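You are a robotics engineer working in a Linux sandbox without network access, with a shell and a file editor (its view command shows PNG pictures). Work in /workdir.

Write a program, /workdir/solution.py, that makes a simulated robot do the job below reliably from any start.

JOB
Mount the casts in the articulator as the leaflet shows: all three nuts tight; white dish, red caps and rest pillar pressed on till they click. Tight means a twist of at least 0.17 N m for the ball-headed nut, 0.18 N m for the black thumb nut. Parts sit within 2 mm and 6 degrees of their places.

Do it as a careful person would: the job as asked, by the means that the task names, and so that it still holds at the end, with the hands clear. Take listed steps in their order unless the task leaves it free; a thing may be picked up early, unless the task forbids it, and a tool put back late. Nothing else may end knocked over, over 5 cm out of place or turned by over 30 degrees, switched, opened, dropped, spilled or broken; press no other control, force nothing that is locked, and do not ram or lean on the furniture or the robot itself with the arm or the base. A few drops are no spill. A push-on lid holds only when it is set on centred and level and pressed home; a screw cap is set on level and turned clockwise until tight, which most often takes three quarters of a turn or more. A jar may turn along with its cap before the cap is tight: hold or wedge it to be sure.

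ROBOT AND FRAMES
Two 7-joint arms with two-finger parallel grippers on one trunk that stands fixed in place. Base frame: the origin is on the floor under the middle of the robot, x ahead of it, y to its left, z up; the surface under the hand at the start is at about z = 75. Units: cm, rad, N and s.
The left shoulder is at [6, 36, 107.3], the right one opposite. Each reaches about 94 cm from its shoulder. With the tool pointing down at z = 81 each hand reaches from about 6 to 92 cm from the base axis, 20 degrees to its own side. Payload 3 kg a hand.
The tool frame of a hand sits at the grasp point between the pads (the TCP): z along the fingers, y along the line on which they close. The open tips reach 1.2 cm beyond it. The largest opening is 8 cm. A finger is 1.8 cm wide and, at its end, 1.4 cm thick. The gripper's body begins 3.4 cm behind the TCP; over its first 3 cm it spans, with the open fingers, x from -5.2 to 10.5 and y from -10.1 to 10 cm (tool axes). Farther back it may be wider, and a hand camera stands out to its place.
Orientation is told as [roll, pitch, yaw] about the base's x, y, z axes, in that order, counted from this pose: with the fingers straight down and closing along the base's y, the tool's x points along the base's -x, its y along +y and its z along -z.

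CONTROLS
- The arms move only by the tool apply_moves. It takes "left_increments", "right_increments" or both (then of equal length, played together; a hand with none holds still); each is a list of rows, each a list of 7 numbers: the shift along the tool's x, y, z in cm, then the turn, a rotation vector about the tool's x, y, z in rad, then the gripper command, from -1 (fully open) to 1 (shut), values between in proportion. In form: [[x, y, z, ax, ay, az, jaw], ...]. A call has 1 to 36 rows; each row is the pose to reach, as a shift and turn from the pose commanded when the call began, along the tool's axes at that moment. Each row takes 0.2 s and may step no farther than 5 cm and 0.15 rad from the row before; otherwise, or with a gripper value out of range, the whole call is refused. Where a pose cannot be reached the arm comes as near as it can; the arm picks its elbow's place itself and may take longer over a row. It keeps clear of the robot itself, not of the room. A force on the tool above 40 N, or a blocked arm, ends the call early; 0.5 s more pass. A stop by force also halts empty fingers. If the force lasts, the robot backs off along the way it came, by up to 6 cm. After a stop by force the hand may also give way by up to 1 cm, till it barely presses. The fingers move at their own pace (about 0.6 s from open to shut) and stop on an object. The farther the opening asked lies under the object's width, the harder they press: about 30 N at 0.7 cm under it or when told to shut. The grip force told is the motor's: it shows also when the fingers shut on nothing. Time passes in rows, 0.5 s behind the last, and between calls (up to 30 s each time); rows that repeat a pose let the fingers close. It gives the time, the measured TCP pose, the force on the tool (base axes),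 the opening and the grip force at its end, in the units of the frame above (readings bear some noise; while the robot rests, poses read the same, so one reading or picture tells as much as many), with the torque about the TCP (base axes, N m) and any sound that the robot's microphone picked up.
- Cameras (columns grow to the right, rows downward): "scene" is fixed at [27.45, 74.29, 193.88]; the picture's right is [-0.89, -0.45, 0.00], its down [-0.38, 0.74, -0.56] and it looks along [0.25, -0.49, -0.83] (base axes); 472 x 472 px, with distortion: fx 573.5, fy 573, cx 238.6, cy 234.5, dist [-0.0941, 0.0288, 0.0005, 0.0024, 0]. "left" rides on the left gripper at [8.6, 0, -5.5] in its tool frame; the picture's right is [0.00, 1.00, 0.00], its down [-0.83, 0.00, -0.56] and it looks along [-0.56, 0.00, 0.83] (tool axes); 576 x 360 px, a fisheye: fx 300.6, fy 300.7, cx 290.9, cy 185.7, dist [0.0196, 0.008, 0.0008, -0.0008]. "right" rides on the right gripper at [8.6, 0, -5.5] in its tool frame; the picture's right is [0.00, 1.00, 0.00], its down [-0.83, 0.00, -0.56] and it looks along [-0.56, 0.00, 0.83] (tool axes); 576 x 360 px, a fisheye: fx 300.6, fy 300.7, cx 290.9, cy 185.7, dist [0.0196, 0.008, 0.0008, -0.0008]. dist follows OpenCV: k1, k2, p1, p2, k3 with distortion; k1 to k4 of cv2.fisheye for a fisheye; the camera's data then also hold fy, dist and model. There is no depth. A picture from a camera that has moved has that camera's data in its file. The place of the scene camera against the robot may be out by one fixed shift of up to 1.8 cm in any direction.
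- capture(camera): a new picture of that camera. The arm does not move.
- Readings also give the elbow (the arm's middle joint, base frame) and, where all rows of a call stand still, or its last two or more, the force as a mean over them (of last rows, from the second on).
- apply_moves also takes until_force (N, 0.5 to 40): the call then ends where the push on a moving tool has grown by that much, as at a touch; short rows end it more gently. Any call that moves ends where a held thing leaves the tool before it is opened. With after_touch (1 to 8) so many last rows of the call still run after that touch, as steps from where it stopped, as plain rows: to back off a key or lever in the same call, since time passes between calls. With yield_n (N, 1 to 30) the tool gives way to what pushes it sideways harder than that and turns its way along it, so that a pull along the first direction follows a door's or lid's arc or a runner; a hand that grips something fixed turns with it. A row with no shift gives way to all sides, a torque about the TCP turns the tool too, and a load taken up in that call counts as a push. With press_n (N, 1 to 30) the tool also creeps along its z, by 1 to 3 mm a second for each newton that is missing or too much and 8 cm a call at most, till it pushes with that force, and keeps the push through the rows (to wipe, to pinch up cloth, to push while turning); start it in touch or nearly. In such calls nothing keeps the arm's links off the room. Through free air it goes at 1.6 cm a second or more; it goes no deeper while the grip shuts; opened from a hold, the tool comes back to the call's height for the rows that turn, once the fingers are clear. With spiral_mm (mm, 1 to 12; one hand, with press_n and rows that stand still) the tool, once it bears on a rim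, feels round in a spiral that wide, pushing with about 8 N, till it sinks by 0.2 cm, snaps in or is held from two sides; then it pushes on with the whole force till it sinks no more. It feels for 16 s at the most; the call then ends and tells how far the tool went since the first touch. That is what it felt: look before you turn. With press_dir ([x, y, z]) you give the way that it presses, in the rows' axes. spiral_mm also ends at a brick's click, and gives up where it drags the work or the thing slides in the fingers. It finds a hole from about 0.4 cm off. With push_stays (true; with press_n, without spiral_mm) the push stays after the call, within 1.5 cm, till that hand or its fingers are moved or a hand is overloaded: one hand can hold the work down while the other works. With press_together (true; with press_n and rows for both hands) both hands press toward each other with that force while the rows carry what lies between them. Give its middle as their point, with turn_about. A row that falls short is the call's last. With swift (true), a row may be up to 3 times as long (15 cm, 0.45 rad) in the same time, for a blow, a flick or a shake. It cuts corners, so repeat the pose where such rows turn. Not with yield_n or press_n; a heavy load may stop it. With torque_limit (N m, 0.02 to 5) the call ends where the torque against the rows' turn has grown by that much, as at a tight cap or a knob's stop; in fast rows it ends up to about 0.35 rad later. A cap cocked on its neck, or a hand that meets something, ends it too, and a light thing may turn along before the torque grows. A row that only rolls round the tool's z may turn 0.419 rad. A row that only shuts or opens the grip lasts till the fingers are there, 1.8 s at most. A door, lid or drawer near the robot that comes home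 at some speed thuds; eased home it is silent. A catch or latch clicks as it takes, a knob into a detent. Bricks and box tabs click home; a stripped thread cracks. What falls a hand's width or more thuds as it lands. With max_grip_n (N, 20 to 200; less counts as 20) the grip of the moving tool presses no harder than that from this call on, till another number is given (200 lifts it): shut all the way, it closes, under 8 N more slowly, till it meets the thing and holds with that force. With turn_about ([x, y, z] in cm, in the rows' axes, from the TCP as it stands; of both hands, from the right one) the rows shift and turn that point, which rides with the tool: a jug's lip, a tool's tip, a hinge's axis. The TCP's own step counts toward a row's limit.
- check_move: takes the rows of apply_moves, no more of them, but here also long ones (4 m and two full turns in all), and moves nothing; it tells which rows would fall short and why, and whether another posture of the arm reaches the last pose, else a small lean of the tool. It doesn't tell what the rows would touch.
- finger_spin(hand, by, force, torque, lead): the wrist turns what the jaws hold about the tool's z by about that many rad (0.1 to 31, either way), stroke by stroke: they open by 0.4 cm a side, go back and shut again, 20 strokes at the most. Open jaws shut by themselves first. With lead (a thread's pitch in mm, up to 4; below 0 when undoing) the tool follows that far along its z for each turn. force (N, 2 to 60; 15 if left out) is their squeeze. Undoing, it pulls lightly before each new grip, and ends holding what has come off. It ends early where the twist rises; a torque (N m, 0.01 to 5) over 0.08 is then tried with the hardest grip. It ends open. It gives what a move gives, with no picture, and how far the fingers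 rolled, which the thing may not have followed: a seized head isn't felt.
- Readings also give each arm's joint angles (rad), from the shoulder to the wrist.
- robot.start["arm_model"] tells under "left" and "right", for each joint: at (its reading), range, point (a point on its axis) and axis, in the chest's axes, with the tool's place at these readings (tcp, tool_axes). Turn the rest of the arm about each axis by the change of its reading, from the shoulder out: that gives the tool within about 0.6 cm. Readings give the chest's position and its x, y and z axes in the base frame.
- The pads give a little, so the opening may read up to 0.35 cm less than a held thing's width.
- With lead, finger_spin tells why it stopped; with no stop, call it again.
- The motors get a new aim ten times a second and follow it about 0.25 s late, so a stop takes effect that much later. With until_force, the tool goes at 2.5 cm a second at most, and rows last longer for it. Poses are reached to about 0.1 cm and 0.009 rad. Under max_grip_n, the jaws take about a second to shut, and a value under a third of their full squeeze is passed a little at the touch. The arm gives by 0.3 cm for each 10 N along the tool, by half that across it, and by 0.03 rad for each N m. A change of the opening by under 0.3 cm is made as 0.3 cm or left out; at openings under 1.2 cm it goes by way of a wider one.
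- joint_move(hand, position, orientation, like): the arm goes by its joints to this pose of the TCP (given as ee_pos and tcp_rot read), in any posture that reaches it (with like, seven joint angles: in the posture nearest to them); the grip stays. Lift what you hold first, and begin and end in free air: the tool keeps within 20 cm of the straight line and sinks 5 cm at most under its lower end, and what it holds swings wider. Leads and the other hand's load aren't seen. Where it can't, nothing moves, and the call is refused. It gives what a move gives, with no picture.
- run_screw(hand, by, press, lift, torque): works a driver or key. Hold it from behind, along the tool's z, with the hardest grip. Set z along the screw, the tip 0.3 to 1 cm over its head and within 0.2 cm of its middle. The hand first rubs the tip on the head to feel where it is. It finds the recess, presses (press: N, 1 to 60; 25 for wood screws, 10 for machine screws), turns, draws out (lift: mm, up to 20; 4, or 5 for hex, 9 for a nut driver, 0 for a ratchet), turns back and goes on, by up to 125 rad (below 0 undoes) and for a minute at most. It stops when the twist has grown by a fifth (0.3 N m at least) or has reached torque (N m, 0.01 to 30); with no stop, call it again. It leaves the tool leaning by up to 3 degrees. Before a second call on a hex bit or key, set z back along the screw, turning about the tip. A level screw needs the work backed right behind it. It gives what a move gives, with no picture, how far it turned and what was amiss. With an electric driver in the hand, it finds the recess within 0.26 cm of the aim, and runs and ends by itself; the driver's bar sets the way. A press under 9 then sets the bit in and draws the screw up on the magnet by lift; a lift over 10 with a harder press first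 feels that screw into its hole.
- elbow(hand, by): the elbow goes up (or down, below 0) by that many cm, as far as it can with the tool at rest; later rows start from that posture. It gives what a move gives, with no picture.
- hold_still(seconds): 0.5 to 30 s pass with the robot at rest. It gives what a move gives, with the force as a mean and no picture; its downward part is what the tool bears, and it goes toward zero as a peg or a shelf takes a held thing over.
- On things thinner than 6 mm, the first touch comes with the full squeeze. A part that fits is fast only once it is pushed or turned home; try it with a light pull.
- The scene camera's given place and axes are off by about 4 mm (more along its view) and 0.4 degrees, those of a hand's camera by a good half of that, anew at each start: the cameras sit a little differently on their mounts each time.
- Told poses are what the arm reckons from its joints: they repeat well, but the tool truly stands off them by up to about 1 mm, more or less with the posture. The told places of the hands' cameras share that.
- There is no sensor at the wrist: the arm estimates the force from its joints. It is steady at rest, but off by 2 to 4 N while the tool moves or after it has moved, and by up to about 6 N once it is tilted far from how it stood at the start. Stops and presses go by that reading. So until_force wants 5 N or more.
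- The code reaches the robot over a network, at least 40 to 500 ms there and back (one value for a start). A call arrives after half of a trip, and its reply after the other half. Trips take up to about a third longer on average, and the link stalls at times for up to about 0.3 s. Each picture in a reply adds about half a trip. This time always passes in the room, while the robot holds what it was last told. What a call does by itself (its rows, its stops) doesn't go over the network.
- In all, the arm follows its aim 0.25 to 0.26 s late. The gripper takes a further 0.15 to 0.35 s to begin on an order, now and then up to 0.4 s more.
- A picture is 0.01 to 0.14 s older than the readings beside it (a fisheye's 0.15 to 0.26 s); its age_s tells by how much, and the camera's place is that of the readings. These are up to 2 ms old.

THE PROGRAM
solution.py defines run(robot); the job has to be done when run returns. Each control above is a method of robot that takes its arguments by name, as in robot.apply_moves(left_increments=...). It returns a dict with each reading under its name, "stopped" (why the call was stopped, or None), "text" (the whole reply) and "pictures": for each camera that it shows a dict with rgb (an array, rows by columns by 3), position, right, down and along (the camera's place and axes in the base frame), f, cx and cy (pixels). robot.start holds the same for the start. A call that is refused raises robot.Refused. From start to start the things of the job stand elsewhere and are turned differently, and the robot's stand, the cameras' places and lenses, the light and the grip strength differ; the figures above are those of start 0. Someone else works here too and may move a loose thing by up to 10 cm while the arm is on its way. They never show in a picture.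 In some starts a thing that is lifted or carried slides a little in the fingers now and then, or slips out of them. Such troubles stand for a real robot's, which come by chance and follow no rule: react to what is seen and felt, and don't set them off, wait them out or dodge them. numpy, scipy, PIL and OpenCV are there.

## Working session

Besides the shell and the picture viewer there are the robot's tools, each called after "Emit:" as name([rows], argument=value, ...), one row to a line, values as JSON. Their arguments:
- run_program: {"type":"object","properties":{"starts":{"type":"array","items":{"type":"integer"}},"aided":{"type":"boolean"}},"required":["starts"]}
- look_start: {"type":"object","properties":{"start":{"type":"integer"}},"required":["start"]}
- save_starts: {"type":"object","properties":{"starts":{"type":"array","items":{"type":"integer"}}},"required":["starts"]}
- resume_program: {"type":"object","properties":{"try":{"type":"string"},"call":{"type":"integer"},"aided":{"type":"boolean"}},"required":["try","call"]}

Start 0 reads:
t: 0.0
left_ee_pos: [54.83, 26.79, 100.56]
left_tcp_rot: [0.0, 0.0, 0.002]
left_force: [0.0, 0.0, 0.0]
left_moment: [0.0, 0.0, 0.0]
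left_gripper_width: 8.0
left_finger_force: 0.0
left_joint angles: [0.082, -0.068, 0.105, 2.33, 0.009, 0.88, 0.18]
left_elbow: [11.88, 34.69, 139.39]
right_ee_pos: [61.08, -26.49, 99.74]
right_tcp_rot: [0.0, -0.002, 0.0]
right_force: [0.0, 0.0, 0.0]
right_moment: [0.0, 0.0, 0.0]
right_gripper_width: 8.0
right_finger_force: 0.0
right_joint angles: [0.099, 0.115, 0.073, 2.124, -0.012, 0.902, 0.178]
right_elbow: [17.7, -34.2, 137.79]
chest position: [-0.01, -0.01, 107.29]
chest axes: [[1.0, 0.0004, 0.0], [-0.0004, 1.0, 0.0], [0.0, 0.0, 1.0]]
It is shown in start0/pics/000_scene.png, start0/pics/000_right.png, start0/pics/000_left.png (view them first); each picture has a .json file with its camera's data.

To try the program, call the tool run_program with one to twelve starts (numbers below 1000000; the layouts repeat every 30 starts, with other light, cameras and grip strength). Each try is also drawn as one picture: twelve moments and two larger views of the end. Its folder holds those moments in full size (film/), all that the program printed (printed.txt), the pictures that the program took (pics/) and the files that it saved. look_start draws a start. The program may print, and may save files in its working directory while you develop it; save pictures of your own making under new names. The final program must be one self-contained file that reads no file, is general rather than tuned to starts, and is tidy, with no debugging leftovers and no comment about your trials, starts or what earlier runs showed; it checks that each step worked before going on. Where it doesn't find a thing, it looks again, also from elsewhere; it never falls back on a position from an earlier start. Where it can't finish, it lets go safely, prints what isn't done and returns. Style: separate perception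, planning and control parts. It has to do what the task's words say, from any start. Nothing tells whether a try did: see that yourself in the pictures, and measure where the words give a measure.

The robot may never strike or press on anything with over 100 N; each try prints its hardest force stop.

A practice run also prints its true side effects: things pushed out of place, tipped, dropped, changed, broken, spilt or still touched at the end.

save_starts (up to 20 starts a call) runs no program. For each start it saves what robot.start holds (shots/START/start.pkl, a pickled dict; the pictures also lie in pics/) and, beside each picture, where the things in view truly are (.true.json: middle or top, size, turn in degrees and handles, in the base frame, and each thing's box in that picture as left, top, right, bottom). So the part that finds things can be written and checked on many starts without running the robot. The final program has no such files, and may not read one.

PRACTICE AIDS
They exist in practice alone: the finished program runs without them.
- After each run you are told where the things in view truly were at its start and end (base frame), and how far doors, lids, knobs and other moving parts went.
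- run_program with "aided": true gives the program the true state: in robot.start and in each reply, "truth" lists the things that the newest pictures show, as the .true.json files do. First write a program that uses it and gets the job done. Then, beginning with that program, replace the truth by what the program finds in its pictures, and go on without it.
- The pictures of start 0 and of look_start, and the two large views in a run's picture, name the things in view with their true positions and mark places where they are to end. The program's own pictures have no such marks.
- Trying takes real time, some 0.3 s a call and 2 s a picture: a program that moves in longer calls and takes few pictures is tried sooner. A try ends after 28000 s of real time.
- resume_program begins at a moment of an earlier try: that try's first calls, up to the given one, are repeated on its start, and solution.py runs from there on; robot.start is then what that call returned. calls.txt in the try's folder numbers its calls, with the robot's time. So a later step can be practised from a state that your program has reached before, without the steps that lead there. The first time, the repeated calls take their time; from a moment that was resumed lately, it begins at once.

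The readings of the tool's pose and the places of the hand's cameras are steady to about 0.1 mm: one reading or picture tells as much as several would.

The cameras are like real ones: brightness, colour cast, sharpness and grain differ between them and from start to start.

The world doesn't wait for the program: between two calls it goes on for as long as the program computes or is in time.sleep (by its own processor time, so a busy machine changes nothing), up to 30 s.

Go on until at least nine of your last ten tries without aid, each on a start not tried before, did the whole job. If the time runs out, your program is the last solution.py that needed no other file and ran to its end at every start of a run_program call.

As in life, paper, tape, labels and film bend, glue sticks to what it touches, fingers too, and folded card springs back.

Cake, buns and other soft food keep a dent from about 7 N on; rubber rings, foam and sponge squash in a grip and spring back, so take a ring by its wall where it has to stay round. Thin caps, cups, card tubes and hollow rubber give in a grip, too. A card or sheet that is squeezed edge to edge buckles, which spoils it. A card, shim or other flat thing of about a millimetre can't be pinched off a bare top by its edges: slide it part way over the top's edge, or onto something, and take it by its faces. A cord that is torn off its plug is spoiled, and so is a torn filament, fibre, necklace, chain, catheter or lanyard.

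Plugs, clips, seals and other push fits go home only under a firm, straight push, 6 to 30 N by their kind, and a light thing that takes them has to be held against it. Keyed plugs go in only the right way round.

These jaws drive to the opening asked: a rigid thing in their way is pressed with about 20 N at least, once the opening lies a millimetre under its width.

```bash
cd /workdir; ls -laR . | head -50; cat start0/pics/*.json; nproc; free -g; python3 -c "import cv2, scipy, numpy; print(cv2.__version__, scipy.__version__, numpy.__version__)"; pip list 2>/dev/null
```

```text
.:
total 16
drwxr-xr-x  4 agent agent 4096 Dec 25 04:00 .
drwxr-xr-x 22 root  root  4096 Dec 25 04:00 ..
drwxr-xr-x  2 agent agent 4096 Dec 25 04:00 pics
drwxr-xr-x  3 agent agent 4096 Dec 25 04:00 start0

./pics:
total 8
drwxr-xr-x 2 agent agent 4096 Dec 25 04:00 .
drwxr-xr-x 4 agent agent 4096 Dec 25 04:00 ..

./start0:
total 12
drwxr-xr-x 3 agent agent 4096 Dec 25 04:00 .
drwxr-xr-x 4 agent agent 4096 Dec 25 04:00 ..
drwxr-xr-x 2 agent agent 4096 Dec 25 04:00 pics

./start0/pics:
total 920
drwxr-xr-x 2 agent agent   4096 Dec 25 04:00 .
drwxr-xr-x 3 agent agent   4096 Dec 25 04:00 ..
-rw-r--r-- 1 agent agent    268 Jan  1  1970 000_left.json
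-rw-r--r-- 1 agent agent 284070 Jan  1  1970 000_left.png
-rw-r--r-- 1 agent agent    269 Jan  1  1970 000_right.json
-rw-r--r-- 1 agent agent 331942 Jan  1  1970 000_right.png
-rw-r--r-- 1 agent agent    275 Jan  1  1970 000_scene.json
-rw-r--r-- 1 agent agent 295350 Jan  1  1970 000_scene.png
{"position": [46.34, 26.81, 105.99], "right": [-0.0007, 1.0, -0.0011], "down": [0.8272, 0.0012, 0.562], "along": [0.562, -0.0005, -0.8272], "f": 300.6, "cx": 290.9, "cy": 185.7, "fy": 300.7, "dist": [0.0196, 0.008, 0.0008, -0.0008], "model": "fisheye", "age_s": 0.174}{"position": [52.5, -26.44, 105.13], "right": [-0.0008, 1.0, -0.002], "down": [0.8266, 0.0017, 0.5629], "along": [0.5629, -0.0012, -0.8266], "f": 300.6, "cx": 290.9, "cy": 185.7, "fy": 300.7, "dist": [0.0196, 0.008, 0.0008, -0.0008], "model": "fisheye", "age_s": 0.228}{"position": [27.45, 74.29, 193.88], "right": [-0.8912, -0.4537, 0.0], "down": [-0.3773, 0.7412, -0.5552], "along": [0.2519, -0.4948, -0.8317], "f": 573.5, "cx": 238.6, "cy": 234.5, "fy": 573.0, "dist": [-0.0941, 0.0288, 0.0005, 0.0024, 0], "model": "radial", "age_s": 0.057}2
               total        used        free      shared  buff/cache   available
Mem:               3           0           3           0           0           3
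Swap:              0           0           0
4.12.0 1.16.1 2.3.5
```

View /workdir/start0/pics/000_scene.png

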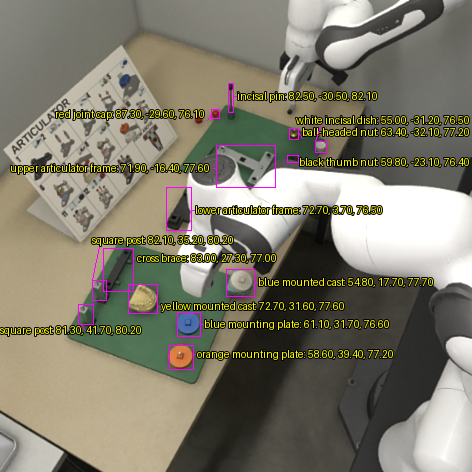

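View /workdir/start0/pics/000_right.png

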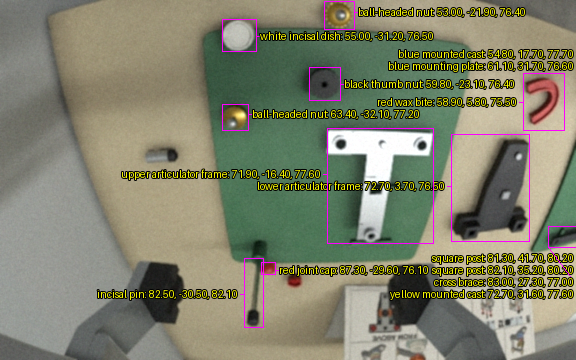

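View /workdir/start0/pics/000_left.png

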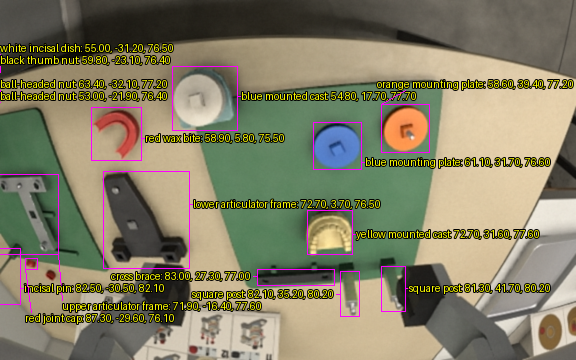

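Emit:
save_starts(starts=[0,1,2,3,4,5,6,7,8,9,10,11,12,13,14,15,16,17,18,19])

```text
shots/0: start.pkl, pics/000_scene.true.json, pics/000_right.true.json, pics/000_left.true.json
shots/1: start.pkl, pics/000_scene.true.json, pics/000_right.true.json, pics/000_left.true.json
shots/2: start.pkl, pics/000_scene.true.json, pics/000_right.true.json, pics/000_left.true.json
shots/3: start.pkl, pics/000_scene.true.json, pics/000_right.true.json, pics/000_left.true.json
shots/4: start.pkl, pics/000_scene.true.json, pics/000_right.true.json, pics/000_left.true.json
shots/5: start.pkl, pics/000_scene.true.json, pics/000_right.true.json, pics/000_left.true.json
shots/6: start.pkl, pics/000_scene.true.json, pics/000_right.true.json, pics/000_left.true.json
shots/7: start.pkl, pics/000_scene.true.json, pics/000_right.true.json, pics/000_left.true.json
shots/8: start.pkl, pics/000_scene.true.json, pics/000_right.true.json, pics/000_left.true.json
shots/9: start.pkl, pics/000_scene.true.json, pics/000_right.true.json, pics/000_left.true.json
shots/10: start.pkl, pics/000_scene.true.json, pics/000_right.true.json, pics/000_left.true.json
shots/11: start.pkl, pics/000_scene.true.json, pics/000_right.true.json, pics/000_left.true.json
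shots/12: start.pkl, pics/000_scene.true.json, pics/000_right.true.json, pics/000_left.true.json
shots/13: start.pkl, pics/000_scene.true.json, pics/000_right.true.json, pics/000_left.true.json
shots/14: start.pkl, pics/000_scene.true.json, pics/000_right.true.json, pics/000_left.true.json
shots/15: start.pkl, pics/000_scene.true.json, pics/000_right.true.json, pics/000_left.true.json
shots/16: start.pkl, pics/000_scene.true.json, pics/000_right.true.json, pics/000_left.true.json
shots/17: start.pkl, pics/000_scene.true.json, pics/000_right.true.json, pics/000_left.true.json
shots/18: start.pkl, pics/000_scene.true.json, pics/000_right.true.json, pics/000_left.true.json
shots/19: start.pkl, pics/000_scene.true.json, pics/000_right.true.json, pics/000_left.true.json
```

Emit:
look_start(start=1)

```text
t: 0.0
left_ee_pos: [58.87, 17.49, 105.77]
left_tcp_rot: [0.0, 0.0, 0.002]
left_force: [0.0, 0.0, 0.0]
left_moment: [0.0, 0.0, 0.0]
left_gripper_width: 7.99
left_finger_force: 0.0
left_joint angles: [0.222, 0.051, 0.117, 2.042, -0.007, 1.049, 0.344]
left_elbow: [15.29, 32.89, 138.4]
right_ee_pos: [64.37, -26.22, 104.68]
right_tcp_rot: [0.0, -0.002, -0.002]
right_force: [0.0, 0.0, 0.0]
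right_moment: [0.0, 0.0, 0.0]
right_gripper_width: 7.99
right_finger_force: 0.1
right_joint angles: [0.094, 0.152, 0.075, 1.939, -0.012, 1.049, 0.176]
right_elbow: [18.82, -34.2, 137.3]
chest position: [-0.01, 0.0, 107.32]
chest axes: [[1.0, 0.0004, 0.0], [-0.0004, 1.0, 0.0], [0.0, 0.0, 1.0]]
pictures: runs/002_start1/pics/000_scene.png, runs/002_start1/pics/000_right.png, runs/002_start1/pics/000_left.png
```

```bash
cd /workdir; ls -R shots/0; cat shots/0/pics/000_scene.true.json; echo; cat shots/0/pics/000_left.true.json; echo; cat shots/0/pics/000_right.true.json; python3 -c "
import pickle
d=pickle.load(open('shots/0/start.pkl','rb'))
for k,v in d.items():
    if k=='pictures':
        for c,p in v.items(): print(c,{a:(b if a!='rgb' else b.shape) for a,b in p.items()})
    else: print(k,repr(v))
"
```

```text
shots/0:
pics
start.pkl

shots/0/pics:
000_left.json
000_left.png
000_left.true.json
000_right.json
000_right.png
000_right.true.json
000_scene.json
000_scene.png
000_scene.true.json
{"time_s": 0.0, "things": [{"name": "lower articulator frame", "centre": [72.7, 3.7, 76.5], "size": [12.8, 15.1, 3.1], "yaw": -85.0, "tilt": 0, "foot_top_z": [75.0, 78.1], "box": [166, 187, 191, 230]}, {"name": "square post", "centre": [81.3, 41.7, 80.2], "size": [1.6, 1.6, 8.6], "yaw": -83.0, "tilt": 0, "foot_top_z": [75.9, 84.5], "box": [78, 304, 93, 324]}, {"name": "square post", "centre": [82.1, 35.2, 80.2], "size": [1.6, 1.6, 8.6], "yaw": -83.0, "tilt": 0, "foot_top_z": [75.9, 84.5], "box": [92, 280, 106, 300]}, {"name": "cross brace", "centre": [83.0, 27.3, 77.0], "size": [11.6, 2.0, 0.8], "yaw": -83.0, "tilt": 0, "foot_top_z": [76.6, 77.4], "box": [103, 248, 133, 291]}, {"name": "blue mounting plate", "centre": [61.1, 31.7, 76.6], "size": [5.2, 5.2, 1.6], "yaw": 30.0, "tilt":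 0, "foot_top_z": [75.8, 77.4], "box": [177, 312, 200, 336]}, {"name": "yellow mounted cast", "centre": [72.7, 31.6, 77.6], "size": [5.8, 5.7, 3.7], "yaw": -83.0, "tilt": 0, "foot_top_z": [75.8, 79.5], "box": [128, 284, 157, 313]}, {"name": "red wax bite", "centre": [58.9, 5.8, 75.5], "size": [5.9, 5.0, 1.1], "yaw": -149.0, "tilt": 0, "foot_top_z": [75.0, 76.1]}, {"name": "blue mounted cast", "centre": [54.8, 17.7, 77.7], "size": [5.8, 5.7, 4.3], "yaw": -80.0, "tilt": 14, "foot_top_z": [74.9, 80.4], "box": [226, 269, 254, 296]}, {"name": "orange mounting plate", "centre": [58.6, 39.4, 77.2], "size": [5.2, 5.2, 2.9], "yaw": -74.0, "tilt": 0, "foot_top_z": [75.8, 78.7], "box": [169, 345, 193, 369]}, {"name": "upper articulator frame", "centre": [71.9, -16.4, 77.6], "size": [11.8, 14.3, 2.0], "yaw": 91.0, "tilt": 6, "foot_top_z": [75.8, 79.4], "box": [216, 145, 275, 187]}, {"name": "incisal pin", "centre": [82.5, -30.5, 82.1], "size": [1.4, 1.4, 12.6], "yaw": -90.0, "tilt": 0, "foot_top_z": [75.8, 88.4], "box": [228, 83, 233, 112]}, {"name": "ball-headed nut", "centre": [53.0, -21.9, 76.4], "size": [2.5, 2.5, 2.9], "yaw": 112.0, "tilt": 0, "foot_top_z": [75.0, 77.9]}, {"name": "ball-headed nut", "centre": [63.4, -32.1, 77.2], "size": [2.5, 2.5, 2.9], "yaw": -71.0, "tilt": 0, "foot_top_z": [75.8, 78.7], "box": [289, 128, 298, 139]}, {"name": "black thumb nut", "centre": [59.8, -23.1, 76.4], "size": [3.0, 3.0, 1.3], "yaw": 75.0, "tilt": 0, "foot_top_z": [75.8, 77.1], "box": [287, 155, 298, 162]}, {"name": "white incisal dish", "centre": [55.0, -31.2, 76.5], "size": [2.8, 2.8, 1.4], "yaw": 64.0, "tilt": 0, "foot_top_z": [75.8, 77.2], "box": [315, 141, 326, 152]}, {"name": "red joint cap", "centre": [87.3, -29.6, 76.1], "size": [2.3, 2.3, 1.4], "yaw": 87.0, "tilt": 27, "foot_top_z":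 [75.0, 77.3], "box": [211, 109, 219, 118]}]}
{"time_s": 0.0, "things": [{"name": "lower articulator frame", "centre": [72.7, 3.7, 76.5], "size": [12.8, 15.1, 3.1], "yaw": -85.0, "tilt": 0, "foot_top_z": [75.0, 78.1], "box": [103, 171, 189, 268]}, {"name": "square post", "centre": [81.3, 41.7, 80.2], "size": [1.6, 1.6, 8.6], "yaw": -83.0, "tilt": 0, "foot_top_z": [75.9, 84.5], "box": [381, 266, 405, 311]}, {"name": "square post", "centre": [82.1, 35.2, 80.2], "size": [1.6, 1.6, 8.6], "yaw": -83.0, "tilt": 0, "foot_top_z": [75.9, 84.5], "box": [340, 271, 359, 316]}, {"name": "cross brace", "centre": [83.0, 27.3, 77.0], "size": [11.6, 2.0, 0.8], "yaw": -83.0, "tilt": 0, "foot_top_z": [76.6, 77.4], "box": [257, 269, 334, 285]}, {"name": "blue mounting plate", "centre": [61.1, 31.7, 76.6], "size": [5.2, 5.2, 1.6], "yaw": 30.0, "tilt": 0, "foot_top_z": [75.8, 77.4], "box": [313, 122, 361, 169]}, {"name": "yellow mounted cast", "centre": [72.7, 31.6, 77.6], "size": [5.8, 5.7, 3.7], "yaw": -83.0, "tilt": 0, "foot_top_z": [75.8, 79.5], "box": [307, 210, 352, 254]}, {"name": "red wax bite", "centre": [58.9, 5.8, 75.5], "size": [5.9, 5.0, 1.1], "yaw": -149.0, "tilt": 0, "foot_top_z": [75.0, 76.1], "box": [91, 107, 141, 160]}, {"name": "blue mounted cast", "centre": [54.8, 17.7, 77.7], "size": [5.8, 5.7, 4.3], "yaw": -80.0, "tilt": 14, "foot_top_z": [74.9, 80.4], "box": [172, 66, 237, 130]}, {"name": "orange mounting plate", "centre": [58.6, 39.4, 77.2], "size": [5.2, 5.2, 2.9], "yaw": -74.0, "tilt": 0, "foot_top_z": [75.8, 78.7], "box": [381, 104, 429, 152]}, {"name": "upper articulator frame", "centre": [71.9, -16.4, 77.6], "size": [11.8, 14.3, 2.0], "yaw": 91.0, "tilt": 6, "foot_top_z": [75.8, 79.4], "box": [-2, 174, 58, 254]}, {"name": "incisal pin", "centre": [82.5, -30.5, 82.1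], "size": [1.4, 1.4, 12.6], "yaw": -90.0, "tilt": 0, "foot_top_z": [75.8, 88.4], "box": [-23, 248, 20, 304]}, {"name": "ball-headed nut", "centre": [53.0, -21.9, 76.4], "size": [2.5, 2.5, 2.9], "yaw": 112.0, "tilt": 0, "foot_top_z": [75.0, 77.9], "box": [-34, 99, -13, 122]}, {"name": "ball-headed nut", "centre": [63.4, -32.1, 77.2], "size": [2.5, 2.5, 2.9], "yaw": -71.0, "tilt": 0, "foot_top_z": [75.8, 78.7], "box": [-40, 163, -24, 179]}, {"name": "black thumb nut", "centre": [59.8, -23.1, 76.4], "size": [3.0, 3.0, 1.3], "yaw": 75.0, "tilt": 0, "foot_top_z": [75.8, 77.1], "box": [-24, 140, -6, 162]}, {"name": "white incisal dish", "centre": [55.0, -31.2, 76.5], "size": [2.8, 2.8, 1.4], "yaw": 64.0, "tilt": 0, "foot_top_z": [75.8, 77.2], "box": [-56, 119, -38, 141]}, {"name": "red joint cap", "centre": [87.3, -29.6, 76.1], "size": [2.3, 2.3, 1.4], "yaw": 87.0, "tilt": 27, "foot_top_z": [75.0, 77.3], "box": [25, 258, 37, 269]}]}
{"time_s": 0.0, "things": [{"name": "lower articulator frame", "centre": [72.7, 3.7, 76.5], "size": [12.8, 15.1, 3.1], "yaw": -85.0, "tilt": 0, "foot_top_z": [75.0, 78.1], "box": [451, 134, 529, 241]}, {"name": "square post", "centre": [81.3, 41.7, 80.2], "size": [1.6, 1.6, 8.6], "yaw": -83.0, "tilt": 0, "foot_top_z": [75.9, 84.5], "box": [606, 220, 636, 257]}, {"name": "square post", "centre": [82.1, 35.2, 80.2], "size": [1.6, 1.6, 8.6], "yaw": -83.0, "tilt": 0, "foot_top_z": [75.9, 84.5], "box": [589, 225, 620, 264]}, {"name": "cross brace", "centre": [83.0, 27.3, 77.0], "size": [11.6, 2.0, 0.8], "yaw": -83.0, "tilt": 0, "foot_top_z": [76.6, 77.4], "box": [548, 226, 592, 247]}, {"name": "blue mounting plate", "centre": [61.1, 31.7, 76.6], "size": [5.2, 5.2, 1.6], "yaw": 30.0, "tilt": 0, "foot_top_z": [75.8, 77.4], "box": [620, 114, 644, 150]}, {"name":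 "yellow mounted cast", "centre": [72.7, 31.6, 77.6], "size": [5.8, 5.7, 3.7], "yaw": -83.0, "tilt": 0, "foot_top_z": [75.8, 79.5], "box": [595, 178, 624, 213]}, {"name": "red wax bite", "centre": [58.9, 5.8, 75.5], "size": [5.9, 5.0, 1.1], "yaw": -149.0, "tilt": 0, "foot_top_z": [75.0, 76.1], "box": [523, 73, 564, 130]}, {"name": "blue mounted cast", "centre": [54.8, 17.7, 77.7], "size": [5.8, 5.7, 4.3], "yaw": -80.0, "tilt": 14, "foot_top_z": [74.9, 80.4], "box": [583, 55, 635, 118]}, {"name": "orange mounting plate", "centre": [58.6, 39.4, 77.2], "size": [5.2, 5.2, 2.9], "yaw": -74.0, "tilt": 0, "foot_top_z": [75.8, 78.7]}, {"name": "upper articulator frame", "centre": [71.9, -16.4, 77.6], "size": [11.8, 14.3, 2.0], "yaw": 91.0, "tilt": 6, "foot_top_z": [75.8, 79.4], "box": [327, 128, 433, 243]}, {"name": "incisal pin", "centre": [82.5, -30.5, 82.1], "size": [1.4, 1.4, 12.6], "yaw": -90.0, "tilt": 0, "foot_top_z": [75.8, 88.4], "box": [244, 258, 263, 327]}, {"name": "ball-headed nut", "centre": [53.0, -21.9, 76.4], "size": [2.5, 2.5, 2.9], "yaw": 112.0, "tilt": 0, "foot_top_z": [75.0, 77.9], "box": [324, 1, 354, 29]}, {"name": "ball-headed nut", "centre": [63.4, -32.1, 77.2], "size": [2.5, 2.5, 2.9], "yaw": -71.0, "tilt": 0, "foot_top_z": [75.8, 78.7], "box": [222, 104, 248, 130]}, {"name": "black thumb nut", "centre": [59.8, -23.1, 76.4], "size": [3.0, 3.0, 1.3], "yaw": 75.0, "tilt": 0, "foot_top_z": [75.8, 77.1], "box": [309, 67, 340, 100]}, {"name": "white incisal dish", "centre": [55.0, -31.2, 76.5], "size": [2.8, 2.8, 1.4], "yaw": 64.0, "tilt": 0, "foot_top_z": [75.8, 77.2], "box": [222, 19, 256, 51]}, {"name": "red joint cap", "centre": [87.3, -29.6, 76.1], "size": [2.3, 2.3, 1.4], "yaw": 87.0, "tilt": 27, "foot_top_z": [75.0, 77.3], "box": [261, 262, 275, 274]}]}stopped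 None
text 't: 0.0\nleft_ee_pos: [54.83, 26.79, 100.56]\nleft_tcp_rot: [0.0, 0.0, 0.002]\nleft_force: [0.0, 0.0, 0.0]\nleft_moment: [0.0, 0.0, 0.0]\nleft_gripper_width: 8.0\nleft_finger_force: 0.0\nleft_joint angles: [0.082, -0.068, 0.105, 2.33, 0.009, 0.88, 0.18]\nleft_elbow: [11.88, 34.69, 139.39]\nright_ee_pos: [61.08, -26.49, 99.74]\nright_tcp_rot: [0.0, -0.002, 0.0]\nright_force: [0.0, 0.0, 0.0]\nright_moment: [0.0, 0.0, 0.0]\nright_gripper_width: 8.0\nright_finger_force: 0.0\nright_joint angles: [0.099, 0.115, 0.073, 2.124, -0.012, 0.902, 0.178]\nright_elbow: [17.7, -34.2, 137.79]\nchest position: [-0.01, -0.01, 107.29]\nchest axes: [[1.0, 0.0004, 0.0], [-0.0004, 1.0, 0.0], [0.0, 0.0, 1.0]]'
t 0.0
left_ee_pos [54.83, 26.79, 100.56]
left_tcp_rot [0.0, 0.0, 0.002]
left_force [0.0, 0.0, 0.0]
left_moment [0.0, 0.0, 0.0]
left_gripper_width 8.0
left_finger_force 0.0
left_joint angles [0.082, -0.068, 0.105, 2.33, 0.009, 0.88, 0.18]
left_elbow [11.88, 34.69, 139.39]
right_ee_pos [61.08, -26.49, 99.74]
right_tcp_rot [0.0, -0.002, 0.0]
right_force [0.0, 0.0, 0.0]
right_moment [0.0, 0.0, 0.0]
right_gripper_width 8.0
right_finger_force 0.0
right_joint angles [0.099, 0.115, 0.073, 2.124, -0.012, 0.902, 0.178]
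right_elbow [17.7, -34.2, 137.79]
chest position [-0.01, -0.01, 107.29]
chest axes [[1.0, 0.0004, 0.0], [-0.0004, 1.0, 0.0], [0.0, 0.0, 1.0]]
scene {'position': array([ 27.45,  74.29, 193.88]), 'right': array([-0.8912, -0.4537,  0.    ]), 'down': array([-0.3773,  0.7412, -0.5552]), 'along': array([ 0.2519, -0.4948, -0.8317]), 'f': 573.5, 'cx': 238.6, 'cy': 234.5, 'fy': 573.0, 'dist': array([-0.0941,  0.0288,  0.0005,  0.0024,  0.    ]), 'model': 'radial', 'age_s': 0.057, 'rgb': (472, 472, 3)}
right {'position': array([ 52.5 , -26.44, 105.13]), 'right': array([-8.e-04,  1.e+00, -2.e-03]), 'down': array([0.8266, 0.0017, 0.5629]), 'along': array([ 0.5629, -0.0012, -0.8266]), 'f': 300.6, 'cx': 290.9, 'cy': 185.7, 'fy': 300.7, 'dist': array([ 0.0196,  0.008 ,  0.0008, -0.0008]), 'model': 'fisheye', 'age_s': 0.228, 'rgb': (360, 576, 3)}
left {'position': array([ 46.34,  26.81, 105.99]), 'right': array([-7.0e-04,  1.0e+00, -1.1e-03]), 'down': array([0.8272, 0.0012, 0.562 ]), 'along': array([ 5.620e-01, -5.000e-04, -8.272e-01]), 'f': 300.6, 'cx': 290.9, 'cy': 185.7, 'fy': 300.7, 'dist': array([ 0.0196,  0.008 ,  0.0008, -0.0008]), 'model': 'fisheye', 'age_s': 0.174, 'rgb': (360, 576, 3)}
arm_model {'left': {'at': [0.08133, -0.06877, 0.10455, 2.33054, 0.00925, 0.87947, 0.18029], 'range': [[-2.86234, 2.86234], [-1.72788, 1.72788], [-2.86234, 2.86234], [0.10472, 3.03687], [-2.86234, 2.86234], [-0.57596, 3.12414], [-3.64774, 2.07694]], 'point': [[6.0, 36.0, 0.0], [6.0, 36.0, 0.0], [3.84, 36.18, 31.53], [11.93, 34.65, 32.09], [46.19, 28.35, 13.96], [46.19, 28.35, 13.96], [54.85, 26.78, 3.26]], 'axis': [[0.0, 0.0, -1.0], [0.0813, 0.9967, 0.0], [0.0685, -0.0056, -0.9976], [0.1846, 0.9828, 0.0072], [-0.758, 0.1377, 0.6376], [0.1788, 0.9839, 0.0], [0.0001, 0.0, 1.0]], 'slides': [False, False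, False, False, False, False, False], 'tcp': [54.85, 26.78, -6.74], 'tool_axes': [[-1.0, -0.0006, 0.0001], [-0.0006, 1.0, 0.0], [-0.0001, 0.0, -1.0]]}, 'right': {'at': [0.09931, 0.11432, 0.07261, 2.12459, -0.01169, 0.90181, 0.17855], 'range': [[-2.86234, 2.86234], [-1.72788, 1.72788], [-2.86234, 2.86234], [0.10472, 3.03687], [-2.86234, 2.86234], [-0.57596, 3.12414], [-3.64774, 2.07694]], 'point': [[6.0, -36.0, 0.0], [6.0, -36.0, 0.0], [9.59, -35.64, 31.39], [17.66, -34.24, 30.45], [52.38, -28.08, 13.15], [52.38, -28.08, 13.15], [61.05, -26.52, 2.46]], 'axis': [[0.0, 0.0, 1.0], [-0.0992, 0.9951, 0.0], [0.1136, 0.0113, 0.9935], [-0.1707, 0.9853, 0.0083], [0.7727, 0.1391, -0.6194], [-0.1778, 0.9841, -0.0009], [0.0012, -0.0007, -1.0]], 'slides': [False, False, False, False, False, False, False], 'tcp': [61.06, -26.52, -7.54], 'tool_axes': [[-1.0, -0.0002, -0.0012], [-0.0002, 1.0, -0.0007], [0.0012, -0.0007, -1.0]]}}
```

View /workdir/runs/002_start1/pics/000_scene.png

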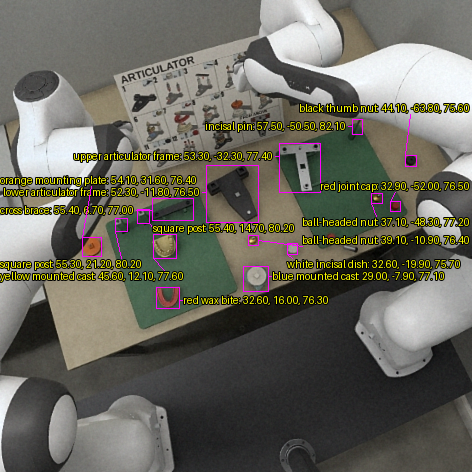

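Emit:
save_starts(starts=[20,21,22,23,24,25,26,27,28,29])

```text
shots/20: start.pkl, pics/000_scene.true.json, pics/000_right.true.json, pics/000_left.true.json
shots/21: start.pkl, pics/000_scene.true.json, pics/000_right.true.json, pics/000_left.true.json
shots/22: start.pkl, pics/000_scene.true.json, pics/000_right.true.json, pics/000_left.true.json
shots/23: start.pkl, pics/000_scene.true.json, pics/000_right.true.json, pics/000_left.true.json
shots/24: start.pkl, pics/000_scene.true.json, pics/000_right.true.json, pics/000_left.true.json
shots/25: start.pkl, pics/000_scene.true.json, pics/000_right.true.json, pics/000_left.true.json
shots/26: start.pkl, pics/000_scene.true.json, pics/000_right.true.json, pics/000_left.true.json
shots/27: start.pkl, pics/000_scene.true.json, pics/000_right.true.json, pics/000_left.true.json
shots/28: start.pkl, pics/000_scene.true.json, pics/000_right.true.json, pics/000_left.true.json
shots/29: start.pkl, pics/000_scene.true.json, pics/000_right.true.json, pics/000_left.true.json
```

```bash
cd /workdir; mkdir -p dev view; cat > dev/mont.py <<'E'
import pickle, numpy as np, cv2, sys
def load(s): return pickle.load(open(f'/workdir/shots/{s}/start.pkl','rb'))
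for k in range(0,30,6):
    ims=[]
    for s in range(k,k+6):
        d=load(s); im=d['pictures']['scene']['rgb'][:,:,::-1].copy()
        print(s, im.shape, d['pictures']['scene']['position'], d['pictures']['scene']['f'], d['pictures']['left']['rgb'].shape, d['pictures']['left']['f'],d['pictures']['left']['model'], d['left_ee_pos'], d['right_ee_pos'], d['chest position'])
        c=np.zeros((640,640,3),np.uint8); sc=640/max(im.shape[:2]); im=cv2.resize(im,None,fx=sc,fy=sc,interpolation=cv2.INTER_CUBIC); c[:im.shape[0],:im.shape[1]]=im[:640,:640]
        cv2.putText(c,str(s),(5,25),0,0.8,(0,255,255),2); ims.append(c)
    cv2.imwrite(f'/workdir/view/scenes{k}.png',np.vstack([np.hstack(ims[:3]),np.hstack(ims[3:])]))
E
python3 dev/mont.py
```

```text
0 (472, 472, 3) [ 27.45  74.29 193.88] 573.5 (360, 576, 3) 300.6 fisheye [54.83, 26.79, 100.56] [61.08, -26.49, 99.74] [-0.01, -0.01, 107.29]
1 (472, 472, 3) [ 13.68   2.25 181.86] 402.4 (360, 576, 3) 300.6 fisheye [58.87, 17.49, 105.77] [64.37, -26.22, 104.68] [-0.01, 0.0, 107.32]
2 (472, 472, 3) [ -0.65  83.49 108.91] 436.8 (360, 576, 3) 300.6 fisheye [57.21, 32.71, 105.59] [61.11, -22.08, 107.22] [-0.01, -0.01, 107.32]
3 (472, 472, 3) [ 32.17 -20.57 182.86] 436.2 (360, 576, 3) 300.6 fisheye [50.61, 26.16, 108.71] [51.42, -22.72, 103.42] [0.01, -0.0, 107.3]
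4 (472, 472, 3) [ 38.36  94.29 189.16] 573.5 (360, 576, 3) 300.6 fisheye [54.01, 21.74, 109.1] [55.46, -22.55, 107.69] [0.0, -0.01, 107.32]
5 (472, 472, 3) [ -0.75  66.64 141.48] 500.7 (360, 576, 3) 300.6 fisheye [57.5, 17.83, 104.99] [62.26, -28.73, 101.19] [0.0, -0.01, 107.31]
6 (472, 472, 3) [  6.85  87.63 172.56] 573.5 (360, 576, 3) 300.6 fisheye [59.31, 19.45, 102.85] [48.93, -15.97, 99.8] [-0.0, -0.0, 107.3]
7 (472, 472, 3) [ 44.67  91.21 147.04] 436.3 (360, 576, 3) 300.6 fisheye [61.51, 24.21, 100.75] [47.72, -19.05, 109.95] [-0.01, -0.0, 107.31]
8 (472, 472, 3) [ 30.67  71.05 154.86] 483.8 (360, 576, 3) 300.6 fisheye [61.44, 17.68, 106.3] [40.82, -31.56, 100.15] [-0.01, -0.01, 107.3]
9 (472, 472, 3) [ -3.27 107.92 139.37] 573.5 (360, 576, 3) 300.6 fisheye [48.33, 18.94, 108.95] [56.19, -19.83, 106.28] [0.0, -0.01, 107.31]
10 (472, 472, 3) [  5.2  119.1  135.86] 490.4 (360, 576, 3) 300.6 fisheye [54.92, 36.04, 103.28] [68.54, -13.42, 106.29] [0.01, -0.01, 107.28]
11 (472, 472, 3) [ -8.81 114.14 139.06] 542.0 (360, 576, 3) 300.6 fisheye [49.91, 16.63, 106.59] [47.9, -24.39, 108.39] [0.01, 0.01, 107.29]
12 (472, 472, 3) [ 27.04 -29.73 184.87] 441.1 (360, 576, 3) 300.6 fisheye [54.37, 21.27, 102.09] [62.41, -26.72, 100.39] [0.01, 0.01, 107.29]
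13 (472, 472, 3) [ 38.63 -41.33 170.51] 395.3 (360, 576, 3) 300.6 fisheye [58.23, 31.6, 102.98] [49.3, -16.88, 109.78] [-0.0, -0.0, 107.3]
14 (472, 472, 3) [-15.42 109.73 123.92] 573.5 (360, 576, 3) 300.6 fisheye [51.74, 32.69, 106.5] [56.18, -20.01, 110.05] [-0.0, 0.0, 107.3]
15 (472, 472, 3) [ 37.51  79.86 137.81] 460.7 (360, 576, 3) 300.6 fisheye [51.7, 23.33, 108.7] [59.76, -21.75, 109.81] [0.01, 0.01, 107.3]
16 (472, 472, 3) [ 24.4   72.01 154.25] 367.8 (360, 576, 3) 300.6 fisheye [62.54, 27.26, 105.76] [59.3, -32.91, 99.47] [0.02, 0.01, 107.31]
17 (472, 472, 3) [  0.56 120.46 183.33] 573.5 (360, 576, 3) 300.6 fisheye [47.33, 20.35, 102.33] [57.94, -18.85, 105.82] [-0.0, -0.0, 107.31]
18 (472, 472, 3) [ 30.32  47.05 215.43] 538.2 (360, 576, 3) 300.6 fisheye [53.17, 23.58, 106.85] [57.42, -13.55, 109.13] [0.0, -0.01, 107.31]
19 (472, 472, 3) [-23.1  133.93 176.97] 573.5 (360, 576, 3) 300.6 fisheye [51.14, 19.7, 104.74] [54.7, -26.34, 100.07] [-0.01, 0.01, 107.3]
20 (472, 472, 3) [ 29.05 -34.81 215.58] 537.6 (360, 576, 3) 300.6 fisheye [52.91, 28.78, 99.58] [59.1, -25.96, 101.08] [0.0, -0.0, 107.29]
21 (472, 472, 3) [ 48.38 -41.46 186.75] 320.4 (360, 576, 3) 300.6 fisheye [57.17, 22.58, 107.91] [51.3, -25.15, 100.35] [-0.01, -0.01, 107.31]
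22 (472, 472, 3) [ 13.83  82.84 129.96] 512.9 (360, 576, 3) 300.6 fisheye [54.8, 28.05, 107.75] [47.09, -22.66, 101.26] [-0.01, -0.0, 107.28]
23 (472, 472, 3) [ 16.43   8.84 193.02] 354.0 (360, 576, 3) 300.6 fisheye [51.12, 21.17, 102.81] [54.84, -17.75, 99.52] [-0.0, 0.0, 107.31]
24 (472, 472, 3) [ 19.24  77.14 141.56] 376.3 (360, 576, 3) 300.6 fisheye [56.75, 11.92, 104.71] [53.71, -32.21, 109.16] [-0.02, 0.0, 107.29]
25 (472, 472, 3) [ 17.83  77.45 198.56] 462.6 (360, 576, 3) 300.6 fisheye [57.52, 35.35, 99.37] [58.06, -13.39, 100.87] [0.02, -0.0, 107.31]
26 (472, 472, 3) [ 16.22  76.7  151.4 ] 508.9 (360, 576, 3) 300.6 fisheye [61.84, 26.72, 109.09] [52.28, -24.04, 107.59] [0.01, -0.0, 107.31]
27 (472, 472, 3) [ 36.75 -17.48 187.89] 390.8 (360, 576, 3) 300.6 fisheye [56.44, 33.79, 104.63] [58.04, -20.49, 100.45] [-0.02, -0.02, 107.32]
28 (472, 472, 3) [ 38.99 -30.89 177.18] 440.3 (360, 576, 3) 300.6 fisheye [52.39, 19.27, 102.99] [51.33, -18.83, 107.38] [-0.0, 0.01, 107.3]
29 (472, 472, 3) [ 42.77  21.59 190.67] 400.1 (360, 576, 3) 300.6 fisheye [51.57, 17.71, 108.08] [55.63, -30.29, 104.95] [0.01, -0.01, 107.3]
```

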